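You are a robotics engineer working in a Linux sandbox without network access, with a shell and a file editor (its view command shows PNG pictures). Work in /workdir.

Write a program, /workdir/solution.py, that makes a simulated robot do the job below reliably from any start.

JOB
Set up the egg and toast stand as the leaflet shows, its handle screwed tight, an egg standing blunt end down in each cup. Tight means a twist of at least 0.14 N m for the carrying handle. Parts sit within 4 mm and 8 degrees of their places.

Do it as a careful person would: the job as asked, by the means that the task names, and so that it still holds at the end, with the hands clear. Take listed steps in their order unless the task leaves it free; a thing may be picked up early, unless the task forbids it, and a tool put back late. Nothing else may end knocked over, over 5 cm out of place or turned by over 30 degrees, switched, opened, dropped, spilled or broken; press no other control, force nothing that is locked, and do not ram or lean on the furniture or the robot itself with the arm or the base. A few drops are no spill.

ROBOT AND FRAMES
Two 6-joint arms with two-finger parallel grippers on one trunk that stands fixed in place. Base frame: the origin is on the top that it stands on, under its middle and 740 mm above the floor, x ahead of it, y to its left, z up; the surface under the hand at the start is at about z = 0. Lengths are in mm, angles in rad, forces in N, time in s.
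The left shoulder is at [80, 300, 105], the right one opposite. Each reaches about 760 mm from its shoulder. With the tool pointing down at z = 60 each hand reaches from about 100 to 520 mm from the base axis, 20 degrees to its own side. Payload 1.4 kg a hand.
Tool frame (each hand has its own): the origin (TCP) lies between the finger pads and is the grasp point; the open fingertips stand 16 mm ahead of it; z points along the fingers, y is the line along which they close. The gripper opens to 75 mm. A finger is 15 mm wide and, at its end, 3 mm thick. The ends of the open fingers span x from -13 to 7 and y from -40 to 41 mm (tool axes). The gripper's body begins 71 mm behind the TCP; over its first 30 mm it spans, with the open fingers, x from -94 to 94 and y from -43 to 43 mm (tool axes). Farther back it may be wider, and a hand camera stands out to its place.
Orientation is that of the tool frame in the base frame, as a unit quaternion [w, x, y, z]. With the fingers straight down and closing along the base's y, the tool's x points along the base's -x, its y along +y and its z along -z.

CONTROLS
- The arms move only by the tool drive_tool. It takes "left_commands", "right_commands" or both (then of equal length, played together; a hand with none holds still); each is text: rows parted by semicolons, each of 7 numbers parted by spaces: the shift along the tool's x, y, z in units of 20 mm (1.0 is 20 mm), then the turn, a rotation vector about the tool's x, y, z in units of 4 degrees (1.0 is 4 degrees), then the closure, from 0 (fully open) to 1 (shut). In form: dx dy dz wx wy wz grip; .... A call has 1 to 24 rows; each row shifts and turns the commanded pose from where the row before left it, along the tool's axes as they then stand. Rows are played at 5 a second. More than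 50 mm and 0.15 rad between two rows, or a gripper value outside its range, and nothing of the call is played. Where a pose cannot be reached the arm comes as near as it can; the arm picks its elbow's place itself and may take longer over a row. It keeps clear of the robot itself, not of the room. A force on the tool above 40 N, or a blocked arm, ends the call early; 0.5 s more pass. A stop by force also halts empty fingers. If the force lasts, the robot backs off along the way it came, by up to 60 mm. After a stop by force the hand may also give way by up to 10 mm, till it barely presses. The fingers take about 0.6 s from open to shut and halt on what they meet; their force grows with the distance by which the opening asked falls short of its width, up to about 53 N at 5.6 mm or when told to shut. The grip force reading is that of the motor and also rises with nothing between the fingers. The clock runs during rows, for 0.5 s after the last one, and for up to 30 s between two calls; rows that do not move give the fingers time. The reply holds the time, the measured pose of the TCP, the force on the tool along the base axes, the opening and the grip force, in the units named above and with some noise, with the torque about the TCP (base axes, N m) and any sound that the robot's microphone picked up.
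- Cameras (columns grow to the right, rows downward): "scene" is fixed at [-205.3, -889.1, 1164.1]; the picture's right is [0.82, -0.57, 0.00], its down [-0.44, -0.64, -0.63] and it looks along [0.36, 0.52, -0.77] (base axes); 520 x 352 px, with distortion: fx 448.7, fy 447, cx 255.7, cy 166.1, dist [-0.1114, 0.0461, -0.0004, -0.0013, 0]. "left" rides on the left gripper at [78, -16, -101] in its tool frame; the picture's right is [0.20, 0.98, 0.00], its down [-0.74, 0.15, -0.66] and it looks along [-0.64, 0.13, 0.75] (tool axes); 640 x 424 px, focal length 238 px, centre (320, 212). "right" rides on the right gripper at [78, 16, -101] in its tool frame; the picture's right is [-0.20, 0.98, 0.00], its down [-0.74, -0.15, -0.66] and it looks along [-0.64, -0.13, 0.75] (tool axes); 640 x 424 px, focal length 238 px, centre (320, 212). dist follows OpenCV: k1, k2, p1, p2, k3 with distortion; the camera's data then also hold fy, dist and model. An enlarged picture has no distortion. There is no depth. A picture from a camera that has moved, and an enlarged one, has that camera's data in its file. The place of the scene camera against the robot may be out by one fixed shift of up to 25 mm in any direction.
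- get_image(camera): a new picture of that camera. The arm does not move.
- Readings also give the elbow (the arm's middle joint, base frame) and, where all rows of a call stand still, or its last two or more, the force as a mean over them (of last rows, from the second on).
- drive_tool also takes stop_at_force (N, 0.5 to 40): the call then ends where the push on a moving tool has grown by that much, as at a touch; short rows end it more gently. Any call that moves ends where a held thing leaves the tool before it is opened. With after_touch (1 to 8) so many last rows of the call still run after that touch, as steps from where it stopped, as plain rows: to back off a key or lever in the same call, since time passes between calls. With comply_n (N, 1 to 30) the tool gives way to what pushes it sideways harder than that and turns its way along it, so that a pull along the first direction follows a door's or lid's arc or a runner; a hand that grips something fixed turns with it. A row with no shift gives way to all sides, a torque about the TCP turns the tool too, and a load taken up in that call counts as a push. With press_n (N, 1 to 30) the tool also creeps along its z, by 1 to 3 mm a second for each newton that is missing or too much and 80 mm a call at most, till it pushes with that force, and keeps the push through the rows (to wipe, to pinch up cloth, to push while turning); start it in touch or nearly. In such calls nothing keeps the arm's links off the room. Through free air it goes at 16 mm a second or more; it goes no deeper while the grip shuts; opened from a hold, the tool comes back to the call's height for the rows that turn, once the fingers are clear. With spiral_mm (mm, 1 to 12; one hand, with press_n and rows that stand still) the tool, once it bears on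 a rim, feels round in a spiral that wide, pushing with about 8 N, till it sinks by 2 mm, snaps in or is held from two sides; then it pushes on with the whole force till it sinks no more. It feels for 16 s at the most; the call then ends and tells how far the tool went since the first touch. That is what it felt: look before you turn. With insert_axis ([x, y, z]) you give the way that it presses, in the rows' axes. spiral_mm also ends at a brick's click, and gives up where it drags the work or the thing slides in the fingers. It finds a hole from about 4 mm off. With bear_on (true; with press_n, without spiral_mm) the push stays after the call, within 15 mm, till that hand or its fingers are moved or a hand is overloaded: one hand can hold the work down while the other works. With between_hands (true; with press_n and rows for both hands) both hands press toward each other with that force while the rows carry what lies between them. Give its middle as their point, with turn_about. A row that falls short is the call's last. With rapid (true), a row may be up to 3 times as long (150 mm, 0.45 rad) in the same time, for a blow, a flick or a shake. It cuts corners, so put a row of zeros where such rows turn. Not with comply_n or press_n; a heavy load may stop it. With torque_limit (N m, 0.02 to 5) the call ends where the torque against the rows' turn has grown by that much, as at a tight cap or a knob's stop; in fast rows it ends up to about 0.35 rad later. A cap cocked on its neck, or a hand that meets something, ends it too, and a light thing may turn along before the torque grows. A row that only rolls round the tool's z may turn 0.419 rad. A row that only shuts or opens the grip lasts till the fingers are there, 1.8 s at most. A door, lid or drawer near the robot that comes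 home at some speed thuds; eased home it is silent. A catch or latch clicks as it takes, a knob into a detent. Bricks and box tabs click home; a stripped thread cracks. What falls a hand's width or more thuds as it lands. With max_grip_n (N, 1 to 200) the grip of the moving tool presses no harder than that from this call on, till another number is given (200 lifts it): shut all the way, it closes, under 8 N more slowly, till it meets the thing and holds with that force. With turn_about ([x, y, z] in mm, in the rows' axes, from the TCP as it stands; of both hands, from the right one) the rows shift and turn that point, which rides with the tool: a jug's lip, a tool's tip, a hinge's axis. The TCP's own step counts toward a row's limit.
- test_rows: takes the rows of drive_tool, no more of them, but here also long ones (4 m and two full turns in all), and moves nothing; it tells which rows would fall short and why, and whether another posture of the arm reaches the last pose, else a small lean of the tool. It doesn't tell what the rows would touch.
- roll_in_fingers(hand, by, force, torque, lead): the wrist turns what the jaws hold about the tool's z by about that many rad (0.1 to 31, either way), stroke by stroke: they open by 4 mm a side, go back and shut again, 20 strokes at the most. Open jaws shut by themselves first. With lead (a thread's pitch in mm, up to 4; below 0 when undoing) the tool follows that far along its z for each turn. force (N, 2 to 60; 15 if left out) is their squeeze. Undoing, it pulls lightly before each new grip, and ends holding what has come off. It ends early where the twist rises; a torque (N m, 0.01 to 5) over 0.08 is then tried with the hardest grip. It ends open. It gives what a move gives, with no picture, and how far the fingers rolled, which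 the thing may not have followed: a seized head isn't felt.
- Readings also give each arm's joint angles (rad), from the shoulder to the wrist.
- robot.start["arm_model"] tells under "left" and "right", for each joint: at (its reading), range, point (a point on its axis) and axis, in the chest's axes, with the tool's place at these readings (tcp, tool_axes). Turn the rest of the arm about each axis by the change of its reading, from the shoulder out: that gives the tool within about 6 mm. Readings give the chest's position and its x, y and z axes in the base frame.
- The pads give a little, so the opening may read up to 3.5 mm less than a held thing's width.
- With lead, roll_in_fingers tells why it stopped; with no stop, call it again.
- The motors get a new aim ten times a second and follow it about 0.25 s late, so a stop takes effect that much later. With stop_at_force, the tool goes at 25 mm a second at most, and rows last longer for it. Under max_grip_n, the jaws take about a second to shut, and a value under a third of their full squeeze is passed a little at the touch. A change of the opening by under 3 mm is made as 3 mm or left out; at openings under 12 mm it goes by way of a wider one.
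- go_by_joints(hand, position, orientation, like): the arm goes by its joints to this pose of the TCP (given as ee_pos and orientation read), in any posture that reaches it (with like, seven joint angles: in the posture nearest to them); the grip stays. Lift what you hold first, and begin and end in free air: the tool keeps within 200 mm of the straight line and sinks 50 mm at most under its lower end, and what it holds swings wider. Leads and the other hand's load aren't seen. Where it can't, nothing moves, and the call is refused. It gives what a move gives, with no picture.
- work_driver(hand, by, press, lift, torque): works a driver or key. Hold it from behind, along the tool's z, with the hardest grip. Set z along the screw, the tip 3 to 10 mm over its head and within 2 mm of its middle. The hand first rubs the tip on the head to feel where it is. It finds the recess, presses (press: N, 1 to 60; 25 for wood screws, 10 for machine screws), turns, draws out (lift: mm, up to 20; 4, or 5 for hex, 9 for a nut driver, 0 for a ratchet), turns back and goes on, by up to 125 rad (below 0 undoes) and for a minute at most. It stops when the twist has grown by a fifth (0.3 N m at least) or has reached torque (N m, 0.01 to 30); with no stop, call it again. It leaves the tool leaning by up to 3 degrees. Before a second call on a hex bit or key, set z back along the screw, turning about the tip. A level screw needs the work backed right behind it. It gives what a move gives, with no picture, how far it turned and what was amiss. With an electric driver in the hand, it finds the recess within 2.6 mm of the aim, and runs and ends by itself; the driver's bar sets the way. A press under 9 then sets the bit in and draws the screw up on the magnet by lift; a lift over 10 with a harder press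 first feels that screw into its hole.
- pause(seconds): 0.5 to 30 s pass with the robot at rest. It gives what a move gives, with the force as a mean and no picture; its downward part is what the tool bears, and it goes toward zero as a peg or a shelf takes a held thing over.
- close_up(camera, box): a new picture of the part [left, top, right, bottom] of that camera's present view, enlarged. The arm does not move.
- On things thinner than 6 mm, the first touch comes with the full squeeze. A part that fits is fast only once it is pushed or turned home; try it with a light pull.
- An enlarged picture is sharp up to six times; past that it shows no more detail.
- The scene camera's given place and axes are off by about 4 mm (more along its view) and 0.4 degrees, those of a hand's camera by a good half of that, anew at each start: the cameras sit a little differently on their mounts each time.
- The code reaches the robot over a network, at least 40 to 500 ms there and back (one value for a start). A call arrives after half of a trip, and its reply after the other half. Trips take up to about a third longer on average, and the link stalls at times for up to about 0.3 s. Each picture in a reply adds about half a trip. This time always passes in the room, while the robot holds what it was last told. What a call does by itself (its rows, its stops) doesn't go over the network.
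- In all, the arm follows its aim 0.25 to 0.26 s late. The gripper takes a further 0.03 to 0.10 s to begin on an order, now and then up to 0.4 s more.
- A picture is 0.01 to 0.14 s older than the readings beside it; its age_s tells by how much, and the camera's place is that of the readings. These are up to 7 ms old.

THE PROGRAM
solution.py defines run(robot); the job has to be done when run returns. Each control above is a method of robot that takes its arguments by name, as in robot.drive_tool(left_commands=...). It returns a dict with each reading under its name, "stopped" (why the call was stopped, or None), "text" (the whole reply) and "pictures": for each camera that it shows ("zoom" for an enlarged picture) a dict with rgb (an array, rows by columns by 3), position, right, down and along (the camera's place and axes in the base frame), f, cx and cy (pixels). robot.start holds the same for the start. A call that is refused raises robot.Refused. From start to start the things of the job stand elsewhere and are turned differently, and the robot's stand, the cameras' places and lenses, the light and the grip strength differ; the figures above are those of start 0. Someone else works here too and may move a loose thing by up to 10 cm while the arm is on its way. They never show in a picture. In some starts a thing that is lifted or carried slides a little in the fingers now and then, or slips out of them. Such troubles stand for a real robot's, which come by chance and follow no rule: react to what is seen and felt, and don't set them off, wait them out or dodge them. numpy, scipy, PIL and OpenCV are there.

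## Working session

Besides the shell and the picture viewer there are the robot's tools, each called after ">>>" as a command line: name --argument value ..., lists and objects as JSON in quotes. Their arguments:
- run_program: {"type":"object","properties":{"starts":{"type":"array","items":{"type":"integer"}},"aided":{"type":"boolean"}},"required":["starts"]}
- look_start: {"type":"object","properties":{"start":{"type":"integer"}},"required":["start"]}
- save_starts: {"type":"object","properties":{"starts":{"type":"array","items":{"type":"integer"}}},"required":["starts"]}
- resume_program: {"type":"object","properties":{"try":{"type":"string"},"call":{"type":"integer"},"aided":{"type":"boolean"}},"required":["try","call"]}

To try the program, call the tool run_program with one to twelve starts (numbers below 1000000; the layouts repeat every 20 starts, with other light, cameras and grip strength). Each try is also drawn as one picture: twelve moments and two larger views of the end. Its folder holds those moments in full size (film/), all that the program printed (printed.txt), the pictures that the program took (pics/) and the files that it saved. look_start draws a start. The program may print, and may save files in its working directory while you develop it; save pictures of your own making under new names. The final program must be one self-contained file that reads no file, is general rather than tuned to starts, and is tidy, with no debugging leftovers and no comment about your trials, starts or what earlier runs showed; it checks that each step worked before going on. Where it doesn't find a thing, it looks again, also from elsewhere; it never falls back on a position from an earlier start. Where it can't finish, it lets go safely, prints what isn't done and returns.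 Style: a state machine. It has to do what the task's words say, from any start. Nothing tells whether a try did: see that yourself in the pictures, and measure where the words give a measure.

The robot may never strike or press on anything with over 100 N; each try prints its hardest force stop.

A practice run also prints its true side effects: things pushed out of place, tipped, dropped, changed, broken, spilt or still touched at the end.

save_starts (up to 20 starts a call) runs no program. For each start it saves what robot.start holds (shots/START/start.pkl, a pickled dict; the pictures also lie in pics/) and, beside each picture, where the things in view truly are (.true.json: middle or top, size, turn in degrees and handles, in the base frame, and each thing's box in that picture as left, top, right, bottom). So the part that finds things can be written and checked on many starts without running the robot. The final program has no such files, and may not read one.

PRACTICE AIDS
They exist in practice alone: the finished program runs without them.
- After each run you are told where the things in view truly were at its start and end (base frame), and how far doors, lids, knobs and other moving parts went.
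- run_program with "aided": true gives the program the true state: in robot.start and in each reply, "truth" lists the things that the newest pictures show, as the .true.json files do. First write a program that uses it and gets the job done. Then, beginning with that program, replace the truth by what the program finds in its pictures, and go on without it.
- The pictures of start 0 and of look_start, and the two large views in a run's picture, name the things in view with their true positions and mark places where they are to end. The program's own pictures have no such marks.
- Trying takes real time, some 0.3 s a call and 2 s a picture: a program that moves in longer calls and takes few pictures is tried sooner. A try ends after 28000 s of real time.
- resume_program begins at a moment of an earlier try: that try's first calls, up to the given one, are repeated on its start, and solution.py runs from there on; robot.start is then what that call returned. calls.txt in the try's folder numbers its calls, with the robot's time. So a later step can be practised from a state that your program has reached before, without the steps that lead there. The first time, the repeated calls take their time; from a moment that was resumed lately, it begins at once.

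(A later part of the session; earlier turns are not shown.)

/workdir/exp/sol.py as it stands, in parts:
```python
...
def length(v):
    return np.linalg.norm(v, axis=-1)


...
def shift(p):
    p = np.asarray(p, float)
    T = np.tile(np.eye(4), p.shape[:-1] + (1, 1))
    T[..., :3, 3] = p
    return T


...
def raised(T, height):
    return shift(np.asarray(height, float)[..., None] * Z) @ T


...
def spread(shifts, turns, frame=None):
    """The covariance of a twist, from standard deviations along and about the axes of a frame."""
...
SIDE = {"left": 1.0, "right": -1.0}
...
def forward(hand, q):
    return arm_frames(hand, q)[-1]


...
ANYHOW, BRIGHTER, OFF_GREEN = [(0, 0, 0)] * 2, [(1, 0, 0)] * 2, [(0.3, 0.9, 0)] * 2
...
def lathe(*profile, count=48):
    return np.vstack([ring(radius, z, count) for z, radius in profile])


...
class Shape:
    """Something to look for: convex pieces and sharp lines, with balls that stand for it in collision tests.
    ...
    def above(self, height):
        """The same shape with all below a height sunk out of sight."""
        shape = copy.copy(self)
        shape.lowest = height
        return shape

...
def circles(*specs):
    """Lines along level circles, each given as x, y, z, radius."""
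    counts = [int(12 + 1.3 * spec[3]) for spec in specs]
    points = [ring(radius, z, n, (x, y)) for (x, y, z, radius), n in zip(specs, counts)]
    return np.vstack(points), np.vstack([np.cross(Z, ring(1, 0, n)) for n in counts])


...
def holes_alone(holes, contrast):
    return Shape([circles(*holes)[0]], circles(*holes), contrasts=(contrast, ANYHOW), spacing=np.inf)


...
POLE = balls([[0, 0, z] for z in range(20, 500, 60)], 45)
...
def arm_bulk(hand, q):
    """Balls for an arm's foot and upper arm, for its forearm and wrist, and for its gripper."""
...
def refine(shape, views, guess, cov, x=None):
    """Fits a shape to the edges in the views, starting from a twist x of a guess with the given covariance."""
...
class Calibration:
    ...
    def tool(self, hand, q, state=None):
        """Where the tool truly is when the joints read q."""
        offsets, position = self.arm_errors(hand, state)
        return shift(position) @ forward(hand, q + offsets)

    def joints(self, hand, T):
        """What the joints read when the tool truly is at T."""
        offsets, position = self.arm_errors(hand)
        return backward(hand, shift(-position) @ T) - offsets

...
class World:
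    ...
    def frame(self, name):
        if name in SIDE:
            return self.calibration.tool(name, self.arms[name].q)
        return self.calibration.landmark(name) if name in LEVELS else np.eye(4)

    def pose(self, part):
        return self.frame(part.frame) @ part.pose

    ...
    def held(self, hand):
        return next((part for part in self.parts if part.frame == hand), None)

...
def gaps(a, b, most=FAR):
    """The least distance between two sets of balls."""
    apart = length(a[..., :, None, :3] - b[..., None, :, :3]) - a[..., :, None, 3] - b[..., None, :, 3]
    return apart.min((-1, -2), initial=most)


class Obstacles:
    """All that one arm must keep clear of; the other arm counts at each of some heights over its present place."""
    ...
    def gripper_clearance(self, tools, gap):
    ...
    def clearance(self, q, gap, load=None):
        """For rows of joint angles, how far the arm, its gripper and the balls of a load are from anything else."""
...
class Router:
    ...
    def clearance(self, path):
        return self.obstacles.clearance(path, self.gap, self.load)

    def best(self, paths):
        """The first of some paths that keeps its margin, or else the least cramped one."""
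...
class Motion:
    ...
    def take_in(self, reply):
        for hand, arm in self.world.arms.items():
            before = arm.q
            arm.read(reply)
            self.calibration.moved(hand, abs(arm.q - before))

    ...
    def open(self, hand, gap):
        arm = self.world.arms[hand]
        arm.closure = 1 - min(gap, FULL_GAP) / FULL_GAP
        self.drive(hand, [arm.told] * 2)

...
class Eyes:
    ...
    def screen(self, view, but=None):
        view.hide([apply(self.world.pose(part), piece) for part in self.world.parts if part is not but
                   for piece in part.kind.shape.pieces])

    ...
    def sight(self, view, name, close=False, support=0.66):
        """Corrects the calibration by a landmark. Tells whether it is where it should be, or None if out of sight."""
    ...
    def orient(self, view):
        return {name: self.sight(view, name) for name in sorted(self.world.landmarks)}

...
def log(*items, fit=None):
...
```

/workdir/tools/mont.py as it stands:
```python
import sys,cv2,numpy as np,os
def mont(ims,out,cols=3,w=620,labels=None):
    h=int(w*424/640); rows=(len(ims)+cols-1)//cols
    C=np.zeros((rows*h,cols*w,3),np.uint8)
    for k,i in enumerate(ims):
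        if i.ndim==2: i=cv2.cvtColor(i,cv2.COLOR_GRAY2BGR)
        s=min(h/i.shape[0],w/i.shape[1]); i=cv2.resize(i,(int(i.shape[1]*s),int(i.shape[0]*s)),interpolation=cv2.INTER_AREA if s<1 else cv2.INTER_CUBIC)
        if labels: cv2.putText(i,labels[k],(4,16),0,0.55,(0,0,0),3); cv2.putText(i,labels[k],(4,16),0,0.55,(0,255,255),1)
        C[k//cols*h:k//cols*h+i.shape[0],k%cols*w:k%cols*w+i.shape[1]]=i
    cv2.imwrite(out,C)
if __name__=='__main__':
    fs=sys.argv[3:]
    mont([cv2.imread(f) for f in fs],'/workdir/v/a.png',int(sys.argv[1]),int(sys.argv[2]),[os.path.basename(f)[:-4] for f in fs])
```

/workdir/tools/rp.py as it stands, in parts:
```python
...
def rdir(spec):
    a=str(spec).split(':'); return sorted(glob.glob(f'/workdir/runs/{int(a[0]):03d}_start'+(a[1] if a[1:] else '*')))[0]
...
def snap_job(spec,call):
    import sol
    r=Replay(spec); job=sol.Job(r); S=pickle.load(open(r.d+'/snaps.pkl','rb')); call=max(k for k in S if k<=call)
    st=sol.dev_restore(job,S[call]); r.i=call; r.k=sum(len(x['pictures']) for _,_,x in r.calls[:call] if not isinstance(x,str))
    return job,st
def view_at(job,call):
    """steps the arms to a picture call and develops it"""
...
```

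>>> run_program --starts '[53,22,24,26]'

```text
start 53: the program ran to its end; ended at 1023 s after 712 calls; force stops 0; side effects: none; picture: runs/020_start53/film.png
truly, at the start (base frame, mm): cruet base middle [332.0, -233.0, 17.0], turned -14.0 degrees; toast hoop middle [424.0, 168.0, 47.0], turned -94.0 degrees; egg cup middle [265.0, -445.0, 25.0], turned -90.0 degrees; boiled egg middle [455.0, -447.0, 31.0], turned -90.0 degrees; egg spoon middle [252.0, 176.0, 57.0], turned -94.0 degrees; toast hoop middle [421.0, 123.0, 47.0], turned -94.0 degrees; egg cup middle [265.0, -528.0, 25.0], turned -90.0 degrees; boiled egg middle [377.0, -447.0, 31.0], turned -90.0 degrees; egg spoon middle [247.0, 116.0, 57.0], turned -94.0 degrees; toast hoop middle [418.0, 78.0, 47.0], turned -94.0 degrees; egg cup middle [257.0, -651.0, 25.0], turned 153.0 degrees; boiled egg middle [455.0, -527.0, 31.0], turned -90.0 degrees; egg spoon middle [243.0, 56.0, 57.0], turned -94.0 degrees; toast hoop middle [414.0, 33.0, 47.0], turned -94.0 degrees; egg cup middle [383.0, -600.0, 25.0], turned 49.0 degrees; boiled egg middle [377.0, -527.0, 31.0], turned -90.0 degrees
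truly, at the end (base frame, mm): cruet base middle [332.0, -233.0, 17.0], turned -14.0 degrees; toast hoop middle [288.0, -222.0, 51.0], turned 166.0 degrees; egg cup middle [431.0, -215.0, 29.0], turned -61.0 degrees; boiled egg middle [251.0, -173.0, 63.0], turned -14.0 degrees; egg spoon middle [281.0, -281.0, 61.0], turned 168.0 degrees; toast hoop middle [379.0, -244.0, 51.0], turned -14.0 degrees; egg cup middle [412.0, -294.0, 29.0], turned -28.0 degrees; boiled egg middle [431.0, -215.0, 63.0], turned -133.0 degrees; egg spoon middle [308.0, -166.0, 61.0], turned 169.0 degrees; toast hoop middle [308.0, -228.0, 51.0], turned 166.0 degrees; egg cup middle [251.0, -173.0, 29.0], turned -25.0 degrees; boiled egg middle [232.0, -250.0, 63.0], turned 3.0 degrees; egg spoon middle [355.0, -299.0, 61.0], turned 166.0 degrees; toast hoop middle [357.0, -239.0, 51.0], turned -13.0 degrees; egg cup middle [232.0, -249.0, 29.0], turned 96.0 degrees; boiled egg middle [412.0, -294.0, 63.0], turned -85.0 degrees
The stand is set up.

start 22: the program ran to its end; ended at 1206 s after 735 calls; force stops 0; side effects: none; picture: runs/020_start22/film.png
truly, at the start (base frame, mm): cruet base middle [298.0, -197.0, 17.0], turned -164.0 degrees; toast hoop middle [361.0, 213.0, 47.0], turned -92.0 degrees; egg cup middle [193.0, -391.0, 25.0], turned -87.0 degrees; boiled egg middle [383.0, -384.0, 31.0], turned -87.0 degrees; egg spoon middle [188.0, 214.0, 57.0], turned -92.0 degrees; toast hoop middle [359.0, 168.0, 47.0], turned -92.0 degrees; egg cup middle [198.0, -474.0, 25.0], turned -87.0 degrees; boiled egg middle [305.0, -388.0, 31.0], turned -87.0 degrees; egg spoon middle [186.0, 154.0, 57.0], turned -92.0 degrees; toast hoop middle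 [358.0, 123.0, 47.0], turned -92.0 degrees; egg cup middle [211.0, -588.0, 25.0], turned 104.0 degrees; boiled egg middle [388.0, -464.0, 31.0], turned -87.0 degrees; egg spoon middle [184.0, 94.0, 57.0], turned -92.0 degrees; toast hoop middle [356.0, 78.0, 47.0], turned -92.0 degrees; egg cup middle [276.0, -549.0, 25.0], turned 5.0 degrees; boiled egg middle [310.0, -468.0, 31.0], turned -87.0 degrees
truly, at the end (base frame, mm): cruet base middle [298.0, -197.0, 17.0], turned -164.0 degrees; toast hoop middle [344.0, -185.0, 51.0], turned -164.0 degrees; egg cup middle [376.0, -134.0, 29.0], turned -26.0 degrees; boiled egg middle [198.0, -185.0, 63.0], turned -102.0 degrees; egg spoon middle [277.0, -264.0, 61.0], turned -162.0 degrees; toast hoop middle [93.0, -97.0, 3.0], turned -168.0 degrees; egg cup middle [398.0, -210.0, 29.0], turned -71.0 degrees; boiled egg middle [398.0, -211.0, 63.0], turned -161.0 degrees; egg spoon middle [245.0, -151.0, 61.0], turned -164.0 degrees; toast hoop middle [274.0, -204.0, 51.0], turned -164.0 degrees; egg cup middle [197.0, -185.0, 29.0], turned -75.0 degrees; boiled egg middle [218.0, -261.0, 63.0], turned -118.0 degrees; egg spoon middle [350.0, -244.0, 61.0], turned -163.0 degrees; toast hoop middle [325.0, -190.0, 51.0], turned -164.0 degrees; egg cup middle [218.0, -261.0, 29.0], turned 51.0 degrees; boiled egg middle [376.0, -134.0, 63.0], turned -42.0 degrees
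Setback: the left arm was stopped: out of reach
Setback: the left arm was stopped: out of reach
Setback: the rack is not where it was
Setback: the rack is not where it was
Setback: the salt pot does not go home
Setback: the salt pot does not go home
Setback: the salt pot does not go home
Not done: hoop.

start 24: the program ran to its end; ended at 1315 s after 813 calls; force stops 0; side effects: none; picture: runs/020_start24/film.png
truly, at the start (base frame, mm): cruet base middle [338.0, -147.0, 17.0], turned 5.0 degrees; toast hoop middle [440.0, 200.0, 47.0], turned -93.0 degrees; egg cup middle [273.0, -397.0, 25.0], turned -90.0 degrees; boiled egg middle [463.0, -400.0, 31.0], turned -90.0 degrees; egg spoon middle [267.0, 204.0, 57.0], turned -93.0 degrees; toast hoop middle [438.0, 155.0, 47.0], turned -93.0 degrees; egg cup middle [273.0, -480.0, 25.0], turned -90.0 degrees; boiled egg middle [385.0, -400.0, 31.0], turned -90.0 degrees; egg spoon middle [264.0, 144.0, 57.0], turned -93.0 degrees; toast hoop middle [436.0, 110.0, 47.0], turned -93.0 degrees; boiled egg middle [463.0, -480.0, 31.0], turned -90.0 degrees; egg spoon middle [261.0, 84.0, 57.0], turned -93.0 degrees; toast hoop middle [433.0, 65.0, 47.0], turned -93.0 degrees; egg cup middle [357.0, -567.0, 25.0], turned -90.0 degrees; boiled egg middle [385.0, -480.0, 31.0], turned -90.0 degrees; egg spoon middle [258.0, 24.0, 57.0], turned -93.0 degrees
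truly, at the end (base frame, mm): cruet base middle [338.0, -147.0, 17.0], turned 5.0 degrees; toast hoop middle [363.0, -145.0, 51.0], turned -175.0 degrees; egg cup middle [433.0, -179.0, 29.0], turned -10.0 degrees; boiled egg middle [243.0, -115.0, 63.0], turned -25.0 degrees; egg spoon middle [305.0, -209.0, 61.0], turned -174.0 degrees; toast hoop middle [383.0, -144.0, 51.0], turned -175.0 degrees; egg cup middle [242.0, -116.0, 29.0], turned 65.0 degrees; boiled egg middle [428.0, -99.0, 63.0], turned -84.0 degrees; egg spoon middle [295.0, -91.0, 61.0], turned -177.0 degrees; toast hoop middle [293.0, -151.0, 51.0], turned -175.0 degrees; egg cup middle [428.0, -99.0, 29.0], turned -128.0 degrees; boiled egg middle [250.0, -195.0, 63.0], turned -71.0 degrees; egg spoon middle [381.0, -202.0, 61.0], turned -175.0 degrees; toast hoop middle [313.0, -149.0, 51.0], turned -175.0 degrees; egg cup middle [249.0, -195.0, 29.0], turned -41.0 degrees; boiled egg middle [433.0, -179.0, 63.0], turned -25.0 degrees
Setback: the right arm has no free way
Setback: the right arm has no free way
The stand is set up.

start 26: the program ran to its end; ended at 1229 s after 760 calls; force stops 0; side effects: none; picture: runs/020_start26/film.png
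truly, at the start (base frame, mm): cruet base middle [341.0, -132.0, 17.0], turned -128.0 degrees; toast hoop middle [443.0, 260.0, 47.0], turned -90.0 degrees; egg cup middle [273.0, -347.0, 25.0], turned -90.0 degrees; boiled egg middle [443.0, -314.0, 31.0], turned -174.0 degrees; egg spoon middle [270.0, 255.0, 57.0], turned -90.0 degrees; toast hoop middle [443.0, 215.0, 47.0], turned -90.0 degrees; egg cup middle [273.0, -430.0, 25.0], turned -90.0 degrees; boiled egg middle [385.0, -350.0, 31.0], turned -90.0 degrees; egg spoon middle [270.0, 195.0, 57.0], turned -90.0 degrees; toast hoop middle [443.0, 170.0, 47.0], turned -90.0 degrees; egg cup middle [246.0, -496.0, 25.0], turned 102.0 degrees; boiled egg middle [463.0, -430.0, 31.0], turned -90.0 degrees; egg spoon middle [270.0, 135.0, 57.0], turned -90.0 degrees; toast hoop middle [443.0, 125.0, 47.0], turned -90.0 degrees; egg cup middle [357.0, -517.0, 25.0], turned -90.0 degrees; boiled egg middle [385.0, -430.0, 31.0], turned -90.0 degrees
truly, at the end (base frame, mm): cruet base middle [341.0, -132.0, 17.0], turned -128.0 degrees; toast hoop middle [358.0, -110.0, 51.0], turned -128.0 degrees; egg cup middle [430.0, -84.0, 29.0], turned -99.0 degrees; boiled egg middle [430.0, -84.0, 63.0], turned -167.0 degrees; toast hoop middle [370.0, -94.0, 51.0], turned -128.0 degrees; egg cup middle [314.0, -230.0, 29.0], turned -128.0 degrees; boiled egg middle [315.0, -230.0, 63.0], turned 173.0 degrees; egg spoon middle [364.0, -198.0, 61.0], turned -128.0 degrees; toast hoop middle [311.0, -169.0, 51.0], turned -128.0 degrees; egg cup middle [367.0, -35.0, 29.0], turned -117.0 degrees; boiled egg middle [253.0, -180.0, 63.0], turned 22.0 degrees; egg spoon middle [318.0, -69.0, 61.0], turned -130.0 degrees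; toast hoop middle [326.0, -152.0, 51.0], turned -128.0 degrees; egg cup middle [252.0, -180.0, 29.0], turned -38.0 degrees; boiled egg middle [367.0, -34.0, 63.0], turned 35.0 degrees; egg spoon middle [411.0, -138.0, 61.0], turned -129.0 degrees
Setback: the left arm was stopped: out of reach
Setback: the right arm has no free way
Setback: the right arm has no free way
Setback: the right arm has no free way
Setback: the right arm has no free way
Setback: the right arm has no free way
Setback: the right arm has no free way
Setback: the right arm has no free way
Setback: the right arm has no free way
Setback: the right arm has no free way
Not done: hoop, salt pot, cup, spoon.
```

```bash
cd /workdir; python3 tools/sum.py 20 | cut -c1-900
```

```text
020_start22
 | 16 handle R10 ..hTssssssss (0.47,0.61) 0.0,-0.3,0° | 128 hoop R8 W..hT  1.2,-0.7,5° | 167 hoop Rw48 W...hT.....h.hT  0.4,-0.7,0° | 214 hoop L32 W.....h...hT  0.9,-0.7,0° | 260 hoop L28 
  270 484s   ! drive_tool ['left hand out of reach, approached as far as the arm can: row 20 (row 20: the arm would meet the other arm; short by 7.0 mm 
  271 486s SETBACK the left arm was stopped: out of reach
  277 496s   ! drive_tool ['left hand out of reach, approached as far as the arm can: row 10 (row 10: the arm would meet the other arm; short by 5.0 mm 
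  278 497s SETBACK the left arm was stopped: out of reach
  285 510s SETBACK the rack is not where it was
  292 520s SETBACK the rack is not where it was
  307 556s FALLEN hoop [94.8 -93.5 -5.9] 79.35 -169.80 [0.70 0.68 0.81] #181
  307 556s NO OPTIONS hoop
   | 307 salt R0 .....hT
  332 606s SETBACK the salt pot does not go home
  ...hT
  349 628s SETBACK the salt pot does not go home
   | 362 salt R0 ...hT
  382 675s SETBACK the salt pot does not go home
  ..hT  1.0,-0.2,2° | 401 cup R8 ..hT  0.8,-0.3,0° | 423 cup R8 .....h....hT  1.5,-1.4,2° | 460 cup R8 ...h.hT  0.6,-0.1,2° | 490 cup R8 ..hT  1.5,0.0,1° | 511 egg R0 ....hT  0.8,-0.2,2° | 536 egg R0 ....h...hT  1.0,-0.1,1° | 570 egg R0 ...hT  1.0,0.3,2° | 593 egg R0 .hT  1.1,0.3,0° | 611 spoon R15 ..h....hT  0.9,1.2,1° | 642 spoon R15 ..hT  1.3,0.1,2° | 667 spoon R20 ..hT  0.7,0.8,2° | 690 spoon R30 ....hT  0.8,-0.4,2°
  735 1205s FINAL xxxx-xxxxxxxxxxxxx worst 2.3 1.4 4 3
  735 1205s real 1586 s, cpu 104 s
020_start24
 | 24 handle R20 ....hTssssssss (0.65,0.47) 0.1,-0.7,0° | 139 hoop L24* ..h..hT | 171 hoop R8 W..hT  0.3,-0.9,0° | 210 hoop Rw48 W.....h.hT  0.5,-0.7,0° | 249 hoop L32 W.....hT...hT..hT....hT  1.3,-0.6,5° | 319 hoop L24 W...hT  0.6,-0.7,0° | 354 salt R40 .h...hT  0.5,-0.4,1° | 382 cup R8 .....hT  1.7,-0.8,2° | 413 cup R8 ..h.hT  1.0,-0.7,2° | 437 cup R8 ...hT  0.6,-0.2,2° | 461 cup R24 ..h.h.hT  1.5,-0.3,1° | 490 egg R8 .hT  1.4,0.1,1° | 510 egg R8 ....hT  0.3,-0.0,2° | 536 egg R8 ..hT  1.1,0.1,2° | 557 egg R16 ...hT  1.4,-0.8,0° | 582 spoon R15 .h..hTW...hT  0.6,-0.4,2° | 628 spoon R15 .hT  0.3,-2.3,2° | 651 spoon R25 ...hT  0.6,0.3,1° | 681 spoon R35 
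  689 1137s SETBACK the right arm has no free way
  694 1145s SETBACK the right arm has no free way
  ...h.hTW...h.hT.h..hT.hT | 762 spoon R10 .....h.hT  1.3,-0.9,2°
  813 1314s FINAL xxxxxxxxxxxxxxxxxx worst 2.4 1.9 6 2
  813 1314s real 1770 s, cpu 139 s
020_start26
 | 16 handle R30 .....h....hTssssssss (0.55,0.71) 0.1,-0.2,0° | 145 hoop Lw48 W..hT  1.0,-0.4,3° | 175 hoop Rw48 W...h....hT  0.8,-0.7,0° | 219 hoop L20 W...h.....hT  1.0,1.1,1° | 262 hoop L28 
  272 469s   ! drive_tool ['left hand out of reach, approached as far as the arm can: row 23 (row 23: the arm would meet the other arm; short by 8.0 mm 
  273 470s SETBACK the left arm was stopped: out of reach
  W..h..hT  0.8,-0.6,0° | 305 salt R0 ....h..hT  1.4,-0.2,2° | 342 cup R8 ...hT  0.8,-1.1,1° | 364 cup R8 ....hT  0.7,0.3,1° | 392 cup R8 ....h.h..hW.hT  0.9,-0.9,1° | 435 cup R24 ...hT  1.1,0.6,1° | 460 egg R8 ...h.hT  1.4,-1.9,2° | 487 egg R8 .hT  0.6,0.2,2° | 509 egg R0 ..hT  0.6,-0.7,3° | 529 egg R8 ..hT  0.5,0.5,2° | 551 spoon R15 .....hT  1.4,-1.2,2° | 583 spoon L15 .....h.....h..hT  0.9,0.6,3° | 632 spoon R35 ....hTW..hT  1.6,-0.5,2° | 670 spoon R45 
  671 1040s SETBACK the right arm has no free way
   | 674 spoon R45 
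  674 1047s SETBACK the right arm has no free way
   | 675 spoon R45 
  675 1047s SETBACK the right arm has no free way
   | 676 spoon R45 
  676 1047s SETBACK the right arm has no free way
   | 677 spoon R45 
  677 1047s SETBACK the right arm has no free way
   | 678 spoon R45 
  678 1047s SETBACK the right arm has no free way
   | 679 spoon R45 
  679 1047s SETBACK the right arm has no free way
   | 680 spoon R45 
  680 1047s SETBACK the right arm has no free way
   | 681 spoon R45 
  681 1047s SETBACK the right arm has no free way
  691 1083s FINAL x--xx-xxxxxxxxx-xx worst 3.4 1.1 4 7
    0.5,-1.4,4°  0.7,-3.1,1°  0.7,-0.6,2°
  714 1145s FINAL xxxxx-xxxxxxxx--xx worst 3.1 1.0 5 7
    0.3,-0.4,1°  2.3,-1.5,3° | 722 spoon R10 ...hT  1.4,-0.6,2°
  760 1228s FINAL xxx-x-x-xxxxxxx-xx worst 4.1 1.0 5 2
  760 1228s real 1667 s, cpu 128 s
020_start53
 | 18 handle R10 ..h.....hTssssssss (0.51,0.43) 0.1,-0.6,0° | 139 hoop R24* W..h...hT | 180 hoop R8 W..hT  0.7,-1.5,0° | 212 hoop Rw48 W....hT  0.8,-0.7,0° | 243 hoop R48 W...h...hT  0.6,-0.8,0° | 290 hoop Rw44 W...h....hT  1.0,-0.6,5° | 333 salt R40 ...h..h.hT  0.7,-0.9,1° | 368 cup R8 ..hT  0.6,-0.7,0° | 388 cup R0 .....hT  0.2,-0.4,2° | 418 cup R8 ....hT  0.5,-0.2,3° | 445 cup R24 ..h.hT  2.3,-0.1,1° | 470 egg R0 ....hT  0.1,-0.1,1° | 497 egg R0 ...hT  1.1,0.0,1° | 521 egg R8 .....h..hT  0.2,0.1,2° | 553 egg R0 ..hT  0.4,0.1,0° | 576 spoon R10 ..h....hT  1.0,-1.4,2° | 613 spoon R15 ..hT  1.7,-0.8,3° | 637 spoon R15 ...hT  0.8,-3.4,1° | 669 spoon R25 ...hT  1.0,-0.8,2°
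  712 1022s FINAL xxxxxxxxxxxxxxxxxx worst 1.7 0.2 5 3
  712 1022s real 1410 s, cpu 96 s
```

```bash
cd /workdir && grep -h "would meet" runs/020_*/log.txt | cut -c60-330; cat > /tmp/s.py <<'E'
import sys; sys.path[:0]=['/workdir/tools','/workdir/exp']
import rp
from sol import *
np.set_printoptions(precision=2)
for spec,call in (('20:22',270),('20:22',277),('20:26',272)):
    job,_=rp.snap_job(spec,call); w=job.world
    job.motion.take_in(job.robot.calls[call-1][2])
    print({h:a.q for h,a in w.arms.items()}, forward('left',w.arms['left'].q)[:3,3], forward('right',w.arms['right'].q)[:3,3])
    A,B=(np.vstack(arm_bulk(h,w.arms[h].q)) for h in SIDE)
    D=length(A[:,None,:3]-B[None,:,:3])-A[:,None,3]-B[None,:,3]; i,j=np.unravel_index(D.argmin(),D.shape); print(D.min(),i,j,Obstacles(w,'left').clearance(w.arms['left'].q[None],5))
E
python3 /tmp/s.py
```

```text
d as far as the arm can: row 20 (row 20: the arm would meet the other arm; short by 7.0 mm and 0.0 rad)']
d as far as the arm can: row 10 (row 10: the arm would meet the other arm; short by 5.0 mm and 0.0 rad)']
d as far as the arm can: row 23 (row 23: the arm would meet the other arm; short by 8.0 mm and 0.017 rad)']
{'left': array([-1.23,  0.73,  0.75,  1.11,  0.03,  0.11]), 'right': array([ 0.  , -0.35,  1.5 ,  1.4 ,  0.01,  0.  ])} [ 235.1 -193.2  153.9] [ 286.3 -300.7  285.3]
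0.9274153326808943 11 13 [0.93]
{'left': array([-1.22,  0.72,  0.77,  1.1 ,  0.04,  0.12]), 'right': array([ 0.  , -0.35,  1.5 ,  1.4 ,  0.01,  0.  ])} [ 236.6 -192.   152.9] [ 286.3 -300.7  285.3]
2.227441268105551 11 13 [2.23]
{'left': array([-1.16,  0.81,  0.64,  1.17, -0.22, -0.45]), 'right': array([ 0.  , -0.36,  1.51,  1.4 ,  0.  ,  0.01])} [ 289.6 -179.7  146.3] [ 283.9 -300.   283. ]
4.936834548740137 11 13 [4.94]
```

```bash
cd /workdir && python3 tools/mont.py 3 520 $(for s in 2 6 4 5 9 17; do ls shots/$s/pics/*scene.png; done)
```

```text
(no output)
```

View /workdir/v/a.png

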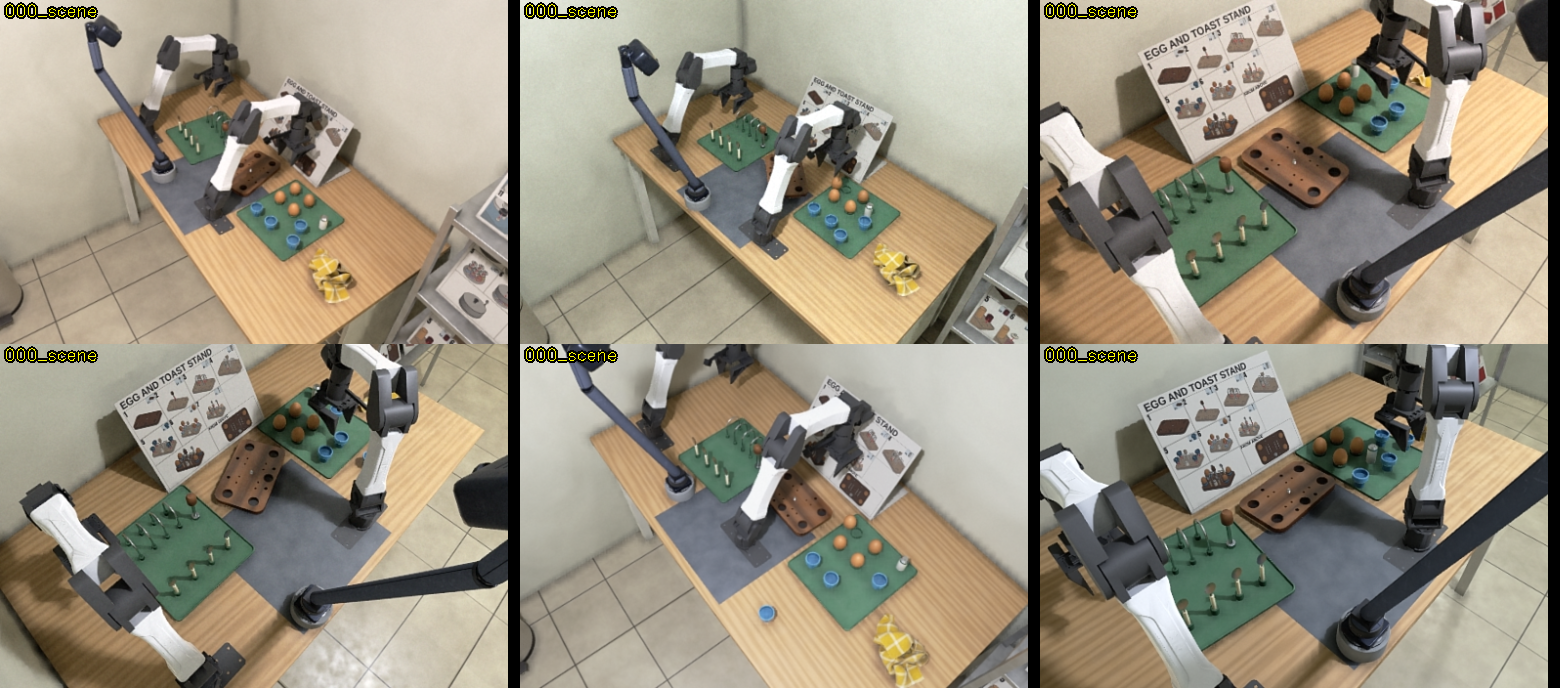

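```bash
cd /workdir && grep -h "tight route" runs/020_start2[246]/log.txt | cut -c1-60 | sort -u -k4 | head -20; awk '$1>=681 && $1<=762' runs/020_start24/log.txt | grep  "PLAN\|==\|tap\|rests\|sight rack" | cut -c1-130 | head -40
```

```text
2 2s tight route left -1.04 -1.04 40.00
2 2s tight route left -19.03 -19.03 40.00
276 491s tight route left -3.92 -9.79 -9.79
283 503s tight route left -5.41 -5.41 15.42
2 2s tight route left -8.59 -8.59 40.00
271 462s tight route left 14.19 2.14 2.14
278 475s tight route left 14.48 4.22 4.22
269 479s tight route left 16.90 -9.23 -9.23
305 513s tight route left 4.15 4.15 40.00
171 338s tight route left 5.61 5.61 40.00
321 576s tight route left 5.78 5.78 7.60
699 1154s tight route right -13.97 -13.97 14.50
3 5s tight route right -3.61 -3.61 40.00
700 1147s tight route right -5.84 -5.84 15.50
694 1145s tight route right -7.87 -12.93 15.50
182 360s tight route right 0.52 0.52 9.03
3 5s tight route right 0.65 0.65 40.00
3 5s tight route right 1.27 1.27 40.00
281 478s tight route right 1.65 1.65 37.55
342 572s tight route right 2.12 2.12 7.53
681 1122s == choose
681 1122s PLAN spoon right 4.00 35 [-2.9 0.0 92.1] to base [-38.0 -59.0] 0 False 4.25
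681 1122s == fetch
688 1137s == place
689 1137s == recover
693 1145s == place
694 1145s == recover
698 1154s == divert
698 1154s == place
701 1160s sight rack right [4.0 3.2 3.6] [8.3 -0.3 -8.6] 0.69 134 #414
702 1160s sight rack scene [1.66 0.37 0.10] [-0.0 0.3 3.2] 0.69 68 #415
708 1169s sight rack right [-0.36 2.56 1.74] [4.3 3.0 -2.1] 0.69 129 #417
709 1169s sight rack scene [0.10 0.08 0.00] [-0.06 0.28 1.35] 0.73 78 #418
712 1173s sight rack right [1.17 -0.82 0.35] [1.0 4.0 -4.8] 0.77 132 #420
713 1173s sight rack scene [0.07 0.04 -0.01] [-0.06 0.27 0.82] 0.75 72 #421
714 1176s tap [1.1 -0.4 15.0] [-0.4 -3.7 0.7] [0.1 0.9 7.7]
717 1183s sight rack right [-0.28 0.83 1.11] [1.95 1.68 0.37] 0.70 134 #423
718 1183s sight rack left [-0.93 -0.56 2.05] [-2.43 0.41 -1.00] 0.57 53 #424
719 1183s sight rack scene [0.01 0.12 -0.02] [-0.04 0.13 0.35] 0.87 77 #425
725 1192s sight rack right [-0.53 1.11 0.91] [2.4 3.6 -1.7] 0.73 128 #427
726 1192s sight rack left [-0.54 0.34 0.21] [0.51 2.43 0.77] 0.68 73 #428
727 1192s sight rack scene [-0.00 0.11 -0.03] [-0.03 0.10 0.26] 0.89 74 #429
730 1197s sight rack right [0.45 -0.46 0.39] [0.24 2.01 -2.11] 0.75 131 #431
731 1197s sight rack left [-0.41 0.15 0.27] [0.10 0.95 0.39] 0.71 70 #432
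732 1197s sight rack scene [-0.03 0.08 -0.03] [-0.03 0.13 0.30] 0.92 73 #433
733 1201s tap [1.4 -0.3 14.3] [-0.4 -4.9 1.7] [-0.2 0.3 9.3]
736 1204s sight rack right [-0.70 0.97 1.29] [2.33 2.37 -0.39] 0.75 126 #435
737 1204s sight rack left [-0.27 0.21 0.14] [-0.20 0.96 -0.10] 0.75 68 #436
738 1204s sight rack scene [-0.02 0.09 -0.02] [-0.01 0.10 0.27] 0.94 70 #437
743 1212s sight rack right [-0.31 1.18 1.12] [2.49 2.72 -0.95] 0.73 132 #439
744 1212s sight rack left [-0.25 -0.18 0.21] [-0.64 0.61 -0.77] 0.78 63 #440
745 1212s sight rack scene [-0.01 0.07 -0.02] [-0.02 0.11 0.26] 0.92 73 #441
746 1216s tap [0.3 -0.4 14.1] [-2.6 -4.1 0.1] [-0.1 -0.1 6.4]
749 1219s sight rack right [1.17 -0.51 0.62] [1.2 3.1 -4.5] 0.76 121 #443
750 1219s sight rack left [-0.20 0.29 0.01] [-0.01 0.74 -0.00] 0.73 64 #444
751 1219s sight rack scene [-0.03 0.08 -0.03] [-0.02 0.11 0.20] 0.96 68 #445
752 1223s tap [0.5 -0.9 7.4] [0.6 -3.8 -5.0] [0.60 2.40 2.00]
755 1225s sight rack right [-0.84 0.88 1.15] [2.60 2.99 -0.51] 0.80 122 #447
756 1225s sight rack left [0.02 0.30 -0.12] [0.21 0.36 0.11] 0.73 59 #448
757 1225s sight rack scene [-0.02 0.10 -0.03] [-0.01 0.08 0.09] 1.00 64 #449
```

```bash
cd /workdir && python3 tools/fits.py 20:24 2 700 423f 424f; cat > /tmp/s.py <<'E'
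import sys; sys.path[:0]=['/workdir/tools','/workdir/exp']
import rp
from sol import *
np.set_printoptions(precision=2)
for spec,call in (('20:24',688),('20:26',671)):
    job,_=rp.snap_job(spec,call); w=job.world; pl=job.plan
    q=w.arms['right'].q if w.held('right') else w.calibration.joints('right',raised(w.pose(pl.part)@pl.grasp,40))
    o=Obstacles(w,'right'); T=w.calibration.tool('right',q[None]); up,fore,gr=arm_bulk('right',q[None])
    print(q,T[0,:3,3],o.gripper_clearance(T,20),gaps(fore,o.robot),gaps(gr,o.robot),gaps(fore,POLE),gaps(up,POLE))
E
python3 /tmp/s.py
```

```text
[ 1.12  0.87  0.64  1.15 -0.24 -0.41] [266.32 203.24 124.53] [3.21] [8.71] [6.36] [40.] [40.]
[ 1.12  0.85  0.72  0.88 -0.32 -0.31] [272.59 251.33 135.54] [-8.33] [3.43] [-19.29] [40.] [40.]
```

View /workdir/v/a.png

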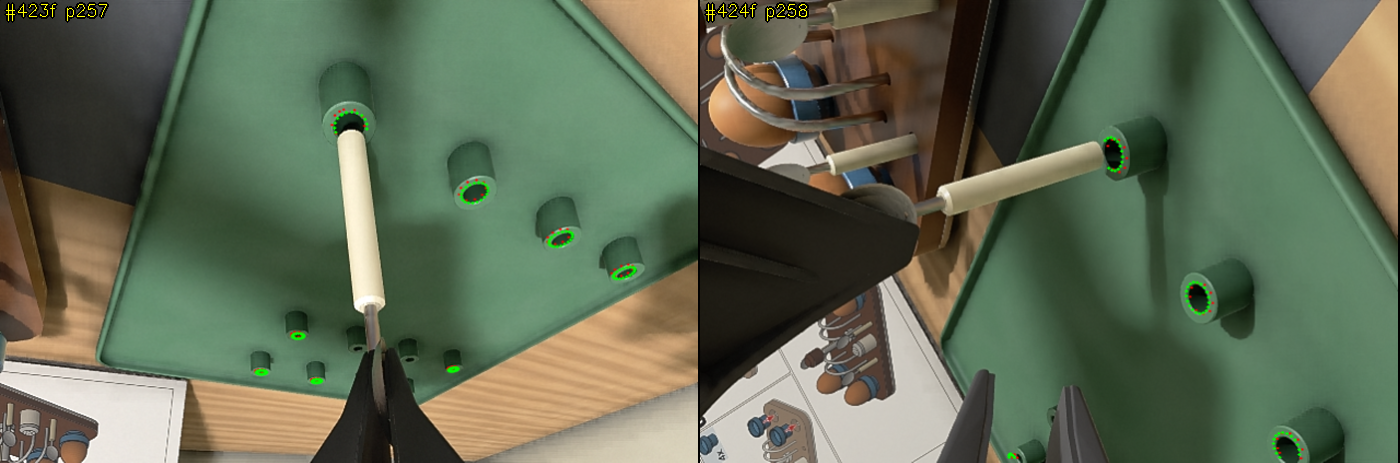

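```bash
cd /workdir && cat > /tmp/s.py <<'E'
import sys; sys.path[:0]=['/workdir/tools','/workdir/exp']
import rp
from sol import *
np.set_printoptions(precision=1)
for spec,calls in (('20:24',(701,702,717,718,719,743,744)),('19:33',(630,631,632,638,639,640,645,646))):
    try: job,_=rp.snap_job(spec,calls[0]-1)
    except Exception as e: print(e); continue
    w=job.world; views=[]
    for c in calls:
        if job.robot.calls[c-1][0] in('close_up','get_image'):
            v=rp.view_at(job,c); job.eyes.sight(v,'rack',True,0.5); job.eyes.screen(v); views.append(v)
    for seat in w.holders[:8]:
        for x,y,z,r0 in seat.holes if not seat.part else []:
            R=[]
            for r in r0+np.arange(-1,.6,.25):
                f=refine(holes_alone([(0,0,0,r)],BRIGHTER),views,w.frame('rack')@shift([x,y,z]),spread(1.,1e-3),np.zeros(6)); R.append((np.trace(f.information[:3,:3])/max(f.count,1),r,f))
            _,r,f=max(R,key=lambda x:x[0]); print((round(x),round(y)),r,f.x[:3],'%.2f'%f.support,f.count,end='; ')
    print()
E
python3 /tmp/s.py
```

```text
(48, -42) 3.25 [ 0.7 -0.2 -0.9] 0.98 85; (108, -42) 3.0 [ 0.8 -0.3 -0.7] 0.89 80; (48, 2) 3.25 [ 0.1  0.4 -0.1] 1.00 28; (108, 2) 3.25 [ 0.8  0.1 -0.8] 0.90 68; (48, 48) 2.5 [0. 0. 0.] 0.00 0; (108, 48) 2.5 [0. 0. 0.] 0.00 0; (48, 92) 3.25 [-0.6  0.  -0.3] 0.90 51; (108, 92) 2.5 [0. 0. 0.] 0.00 0; (-96, -92) 5.25 [ 0.6 -0.7  0. ] 0.75 76; (-96, -32) 5.0 [-0.2  0.4  0. ] 0.73 114; (-96, 28) 5.0 [-0.3  0.9  0.4] 0.87 89; (-96, 88) 5.0 [-1.   1.   0.8] 0.86 57; 
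(48, -42) 3.5 [ 0.  -0.   0.1] 0.62 60; (108, -42) 3.25 [ 0.1 -0.3 -0.1] 0.69 54; (48, 2) 3.25 [ 0.  -0.2 -0.1] 0.80 132; (108, 2) 3.0 [ 0.   0.  -0.6] 0.91 93; (48, 48) 3.0 [-0.  -0.3 -0.2] 0.94 16; (108, 48) 3.5 [ 0. -0. -0.] 0.90 10; (48, 92) 2.5 [0. 0. 0.] 0.00 0; (108, 92) 2.5 [0. 0. 0.] 0.00 0; 
```

```bash
cd /workdir && cat > /tmp/s.py <<'E'
import sys; sys.path[:0]=['/workdir/tools','/workdir/exp']
import rp, itertools
from sol import *
spec,calls=('20:24',(701,702,717,718,743,744))
job,_=rp.snap_job(spec,calls[0]-1); w=job.world; views=[]
for c in calls: v=rp.view_at(job,c); job.eyes.sight(v,'rack',True,0.5); job.eyes.screen(v); views.append(v)
R=[]
for zs,dx,rs in itertools.product((17,18,19,20,22),(-1,0,1,2),(5.0,5.25)):
    holes=[(x,y,16,3.2) if r<4 else (x+dx,y,zs,rs) for s in w.holders[:8] for x,y,z,r in s.holes]
    F=[refine(holes_alone(holes,BRIGHTER),[v],w.frame('rack'),spread(2.,.01),np.zeros(6)) for v in views]
    R.append((round(np.mean([f.support for f in F]),3),round(np.mean([np.log(np.trace(f.information[:3,:3])) for f in F]),3),zs,dx,rs))
for r in sorted(R,key=lambda r:-r[1])[:6]: print(*r)
E
python3 /tmp/s.py; python3 tools/fits.py 20:24 1 900 424
```

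```text
0.957 6.51 20 0 5.0
0.939 6.507 19 1 5.0
0.933 6.505 20 1 5.0
0.965 6.496 19 0 5.25
0.936 6.494 19 0 5.0
0.978 6.494 20 0 5.25
```

```bash
cd /workdir && awk '$1>=752 && $1<=762' runs/020_start24/log.txt | grep  "home\|rests\|refit" | cut -c1-130; awk '$1>=648 && $1<=658' runs/019_start33/log.txt | grep  "home\|rests\|refit" | cut -c1-130; echo; awk '$1>=307 && $1<=401' runs/020_start22/log.txt | grep  "home\|rests\|refit\|tap\|gripped\|==" | cut -c1-140 | head -32
```

```text
753 1224s home [-0.56 1.07 -1.70] [2.24 -0.85 2.62] [0.10 -0.80 1.80]
757 1225s refit spoon right [-0.29 0.10 0.13] [1.1 3.2 3.4] [0.90 0.81 1.00] [41, 54, 27] sd [0.13 0.12 0.14] #450
757 1225s rests [-0.77 -0.60 -2.72] [-1.0 5.3 3.3]
762 1231s refit spoon rack [-0.23 -0.85 -0.65] [-29.7 11.4 62.1] [0.77 0.64 0.45] [93, 80, 65] sd [0.10 0.09 0.10] #454
649 1213s home [-0.79 0.08 -2.44] [0.5 3.8 0.5] [1.80 0.10 -0.10]
653 1214s refit hoop left [-0.08 -0.02 -0.27] [1.16 1.70 -0.66] [1.00 0.84] [32, 69] sd [0.16 0.13 0.05] #521
653 1214s rests [-0.63 0.08 -2.63] [-0.0 6.1 2.3]
658 1219s refit hoop rack [1.20 0.31 -2.98] [-123.7 21.8 -5.5] [0.94 0.76] [32, 29] sd [0.46 0.30 0.47] #525

307 556s refit hoop base [1.0 -0.4 5.5] [-281.8 3.8 -10.5] [0.28 0.30 0.36] [72, 27, 75] sd [0.43 0.61 0.57] #166
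307 556s refit hoop rack [-0.79 0.33 -2.03] [-56.0 -3.4 -3.2] [0.17 0.00 0.25] [88, 0, 8] sd [0.78 0.80 0.81] #167
307 556s refit hoop rack [-0.52 -0.04 0.34] [-70.9 -3.0 -11.9] [0.23 0.00 0.00] [60, 0, 0] sd [0.93 0.87 2.00] #168
307 556s refit hoop rack [0.00 0.00 0.00] [0.00 0.00 0.00] [0.00 0.00 0.00] [0, 0, 0] sd [1.1 1.2 3.0] #169
307 556s refit hoop rack [0.00 0.00 0.00] [0.00 0.00 0.00] [0.00 0.00 0.00] [0, 0, 0] sd [1.1 1.2 3.0] #170
307 556s refit cup table [-0.2 4.0 -2.4] [2.95 -0.17 -0.63] [0.97] [99] sd [0.52 1.74 0.87] #182
307 556s refit cup table [0.5 4.4 -3.6] [6.0 3.6 -0.3] [0.84] [105] sd [0.59 2.13 0.87] #183
307 556s refit hoop table [-0.65 1.90 0.20] [28.6 11.9 -7.9] [0.74] [148] sd [0.29 1.14 0.15] #184
307 556s refit hoop table [0.4 -1.4 4.3] [-3.9 11.5 7.6] [0.61] [148] sd [0.46 1.62 0.53] #185
307 556s == choose
307 556s == choose
307 556s == fetch
309 571s refit salt pot table [-1.47 0.39 1.76] [-23.8 21.9 -1.2] [0.83] [86] sd [0.23 0.13 0.63] #187
309 571s refit egg table [0.0 -4.2 0.8] [-38.0 11.3 -0.5] [1.00] [51] sd [0.42 0.47 0.54] #188
309 571s refit egg table [0.4 -4.5 1.0] [-50.2 3.5 -0.8] [1.00] [57] sd [0.27 0.28 0.39] #189
311 574s refit salt pot table [-0.47 -1.26 1.00] [-4.9 0.9 -0.6] [0.85] [88] sd [0.22 0.11 0.47] #190
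311 574s refit egg table [-0.28 -1.47 -0.21] [-15.2 3.9 -0.7] [0.98] [53] sd [0.44 0.47 0.43] #191
311 574s refit egg table [-0.47 -1.46 0.33] [-2.9 5.8 -0.3] [0.98] [58] sd [0.23 0.26 0.29] #192
312 577s gripped salt pot 27.40 [0.30 -1.15 -1.18]
313 578s == place
314 578s refit salt pot right [-0.8 -1.2 4.9] [-28.0 -62.7 -17.0] [0.96] [57] sd [0.25 0.14 0.59] #193
316 584s refit salt pot right [0.32 0.04 -1.38] [-0.6 6.6 9.5] [0.71] [59] sd [0.13 0.06 0.37] #195
326 597s refit salt pot right [-0.24 0.06 -0.36] [2.1 4.6 10.0] [0.70] [44] sd [0.40 0.10 0.33] #197
327 600s tap [-0.5 0.4 10.8] [-0.98 0.65 1.74] [0.70 0.80 1.10]
328 602s home [0.19 -0.38 2.13] [-1.51 -1.29 1.53] [0.7 1.0 5.0]
329 603s home [0.27 0.11 2.13] [-1.58 -1.32 -1.35] [0.7 0.6 6.5]
330 604s home [0.20 -0.11 2.03] [-1.50 -1.31 1.32] [1.8 1.6 9.9]
332 606s refit salt pot right [-5.8 -0.1 4.7] [12.1 44.6 3.0] [0.73] [33] sd [1.31 0.28 0.96] #199
332 606s rests [-6.6 0.0 7.1] [10.5 45.6 5.1]
332 606s SETBACK the salt pot does not go home
332 606s == recover
336 612s == place
```

```bash
cd /workdir && cat > /tmp/s.py <<'E'
import sys; sys.path[:0]=['/workdir/tools','/workdir/exp']
import rp, itertools
from sol import *
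spec,calls=('20:24',(701,717,718))
job,_=rp.snap_job(spec,calls[0]-1); w=job.world; views=[]
for c in calls: v=rp.view_at(job,c); job.eyes.sight(v,'rack',True,0.5); job.eyes.screen(v); views.append(v)
for (x,y,z),rs in (((-95.5,-32.5,18),(8,8.5,9)),((-95.5,-92.5,18),(8,8.5,9)),((47.5,-42.5,16),(5.5,6,6.5,7)),((47.5,92.5,16),(5.5,6,6.5,7))):
  R=[]
  for h,r in itertools.product(range(10,21),rs):
    f=refine(Shape([lathe((-h,r),(0,r))],circles((0,0,0,r-3)),spacing=1),views,w.frame('rack')@shift([x,y,z]),spread(1.5,.001),np.zeros(6))
    R.append((round(np.log(np.trace(f.information[:3,:3])),2),round(f.support,2),h,r))
  print([tuple(map(float,r)) for r in sorted(R,key=lambda r:-r[0]-r[1])[:3]])
E
python3 /tmp/s.py; python3 tools/fits.py 20:22 4 380 193 195 197 199
```

```text
[(7.67, 0.81, 18.0, 9.0), (7.63, 0.74, 17.0, 9.0), (7.45, 0.84, 19.0, 8.5)]
[(7.94, 0.85, 19.0, 9.0), (7.91, 0.83, 18.0, 9.0), (7.84, 0.8, 17.0, 9.0)]
[(6.39, 0.76, 14.0, 7.0), (6.33, 0.67, 11.0, 7.0), (6.24, 0.73, 17.0, 7.0)]
[(5.99, 0.79, 14.0, 7.0), (5.85, 0.83, 14.0, 6.5), (5.84, 0.74, 12.0, 7.0)]
```

View /workdir/v/a.png

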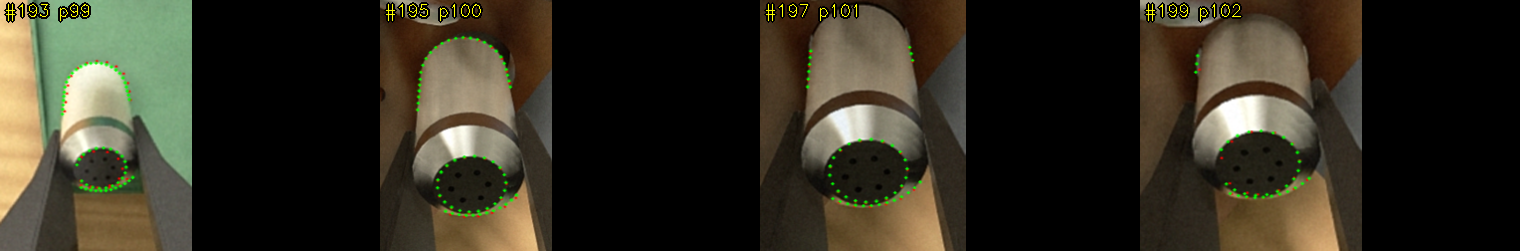

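```bash
cd /workdir && cat > /tmp/s.py <<'E'
import sys; sys.path[:0]=['/workdir/tools','/workdir/exp']
import rp, itertools
from sol import *
sets=[]
for spec in ('20:22','20:24','20:53'):
    L=[l.split() for l in open(rp.rdir(spec)+'/log.txt')]; c0=[int(l[0]) for l in L if l[2:]==['==','inspect']][-1]
    job,_=rp.snap_job(spec,c0); w=job.world; p=w.seats[5].part; views=[]
    for c in [i+1 for i,(n,k,r) in enumerate(job.robot.calls) if i>=c0 and n in('close_up','get_image')][:3]:
        v=rp.view_at(job,c); job.eyes.orient(v); job.eyes.screen(v,but=p); views.append(v)
    sets.append((views,w.pose(w.seats[5]),20))
for c in (314,316):
    job,_=rp.snap_job('20:22',313); v=rp.view_at(job,c); p=job.world.held('right'); job.eyes.screen(v,but=p); sets.append(([v],job.world.pose(p)@shift(2*Z),-1))
def score(b,c,t,r):
    S=Shape([lathe((0,13.5),(.5,14),(b,14)),lathe((b,14),(c,14)),lathe((c,14),(t,r))],circles((0,0,t,r)),spacing=2.0)
    F=[refine(S.above(lo),V,T,spread([1.5,1.5,.2 if lo>0 else 2],.03)) for V,T,lo in sets]
    return np.mean([f.support for f in F]),[round(f.support,2) for f in F]
x=[47,53,58,9.]; best=score(*x); print(best)
for it in range(2):
  for i,st in enumerate((1,1,.5,.3)):
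    for d in (st,-st,2*st,-2*st):
        y=list(x); y[i]+=d; s=score(*y)
        if s[0]>best[0]: best,x=s,y
print(x,best)
E
python3 /tmp/s.py; grep -n "FINAL" runs/020_start26/log.txt; awk '$1==691 || $1==760' runs/020_start26/log.txt | grep "refit\|SEATED" | cut -c10-125 | awk '/refit/{if(p)print p; p=$0; next} {split($0,a,/[][]/); split(a[2],v," "); if (v[1]^2+v[2]^2>8 || $NF>6) {print p; print}; p=""} END{print p}'
```

```text
(np.float64(0.9265302199533624), [0.9, 0.86, 0.92, 0.97, 0.98])
[47, 53, 58, 9.0] (np.float64(0.9265302199533624), [0.9, 0.86, 0.92, 0.97, 0.98])
829:691 1083s FINAL x--xx-xxxxxxxxx-xx
894:714 1145s FINAL xxxxx-xxxxxxxx--xx
981:760 1228s FINAL xxx-x-x-xxxxxxx-xx
 refit hoop base [-0.15 -0.01 0.33] [-25.3 2.5 -9.9] [0.71 0.45 0.34 0.50] [59, 55, 47, 36] sd [0.31 0.23 0.12] #404
 refit hoop base [-0.12 -1.00 2.00] [-27.4 -16.7 15.6] [0.48 0.36 0.45 0.72] [60, 45, 49, 69] sd [0.24 0.36 0.14] #4
 refit salt pot base [-0.43 0.08 -1.11] [3.8 19.5 0.7] [0.47 0.19 0.76 0.60] [40, 58, 58, 63] sd [0.34 0.26 0.10] #4
 refit spoon base [-1.76 0.14 -2.65] [-2.9 18.3 67.5] [0.60 0.40 0.69 0.63] [40, 48, 64, 76] sd [0.31 0.15 0.22] #41
 SEATED spoon True [0.7 1.1 -3.1] 2.26 6.84
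 refit spoon base [3.4 2.4 -3.2] [12.6 -18.2 40.7] [0.59 0.68 0.67 0.41] [71, 63, 64, 76] sd [0.19 0.11 0.14] #419
 SEATED spoon True [-3.0 -1.6 -2.4] 4.15 2.96
 refit hoop base [-0.02 0.19 -0.22] [-3.6 -2.3 1.9] [0.75 0.18 0.50 0.74] [44, 51, 54, 68] sd [0.29 0.33 0.12] #491
 refit salt pot base [0.29 -0.20 -0.98] [-1.5 -6.1 -0.3] [0.46 0.31 0.70 0.65] [39, 59, 64, 62] sd [0.33 0.24 0.10] 
 refit cup base [3.9 2.3 0.3] [45.3 -70.0 12.9] [0.88 1.00 0.00 0.93] [33, 30, 0, 30] sd [0.47 0.58 0.14] #495
 SEATED cup True [-3.3 -2.5 0.7] 4.86 0.00
 refit egg base [0.14 -0.35 0.06] [-12.5 1.5 0.6] [0.93 0.23 1.00 0.83] [29, 30, 21, 18] sd [0.42 0.48 0.11] #500
 SEATED egg True [1.97 2.07 -1.01] 2.72 0.00
```

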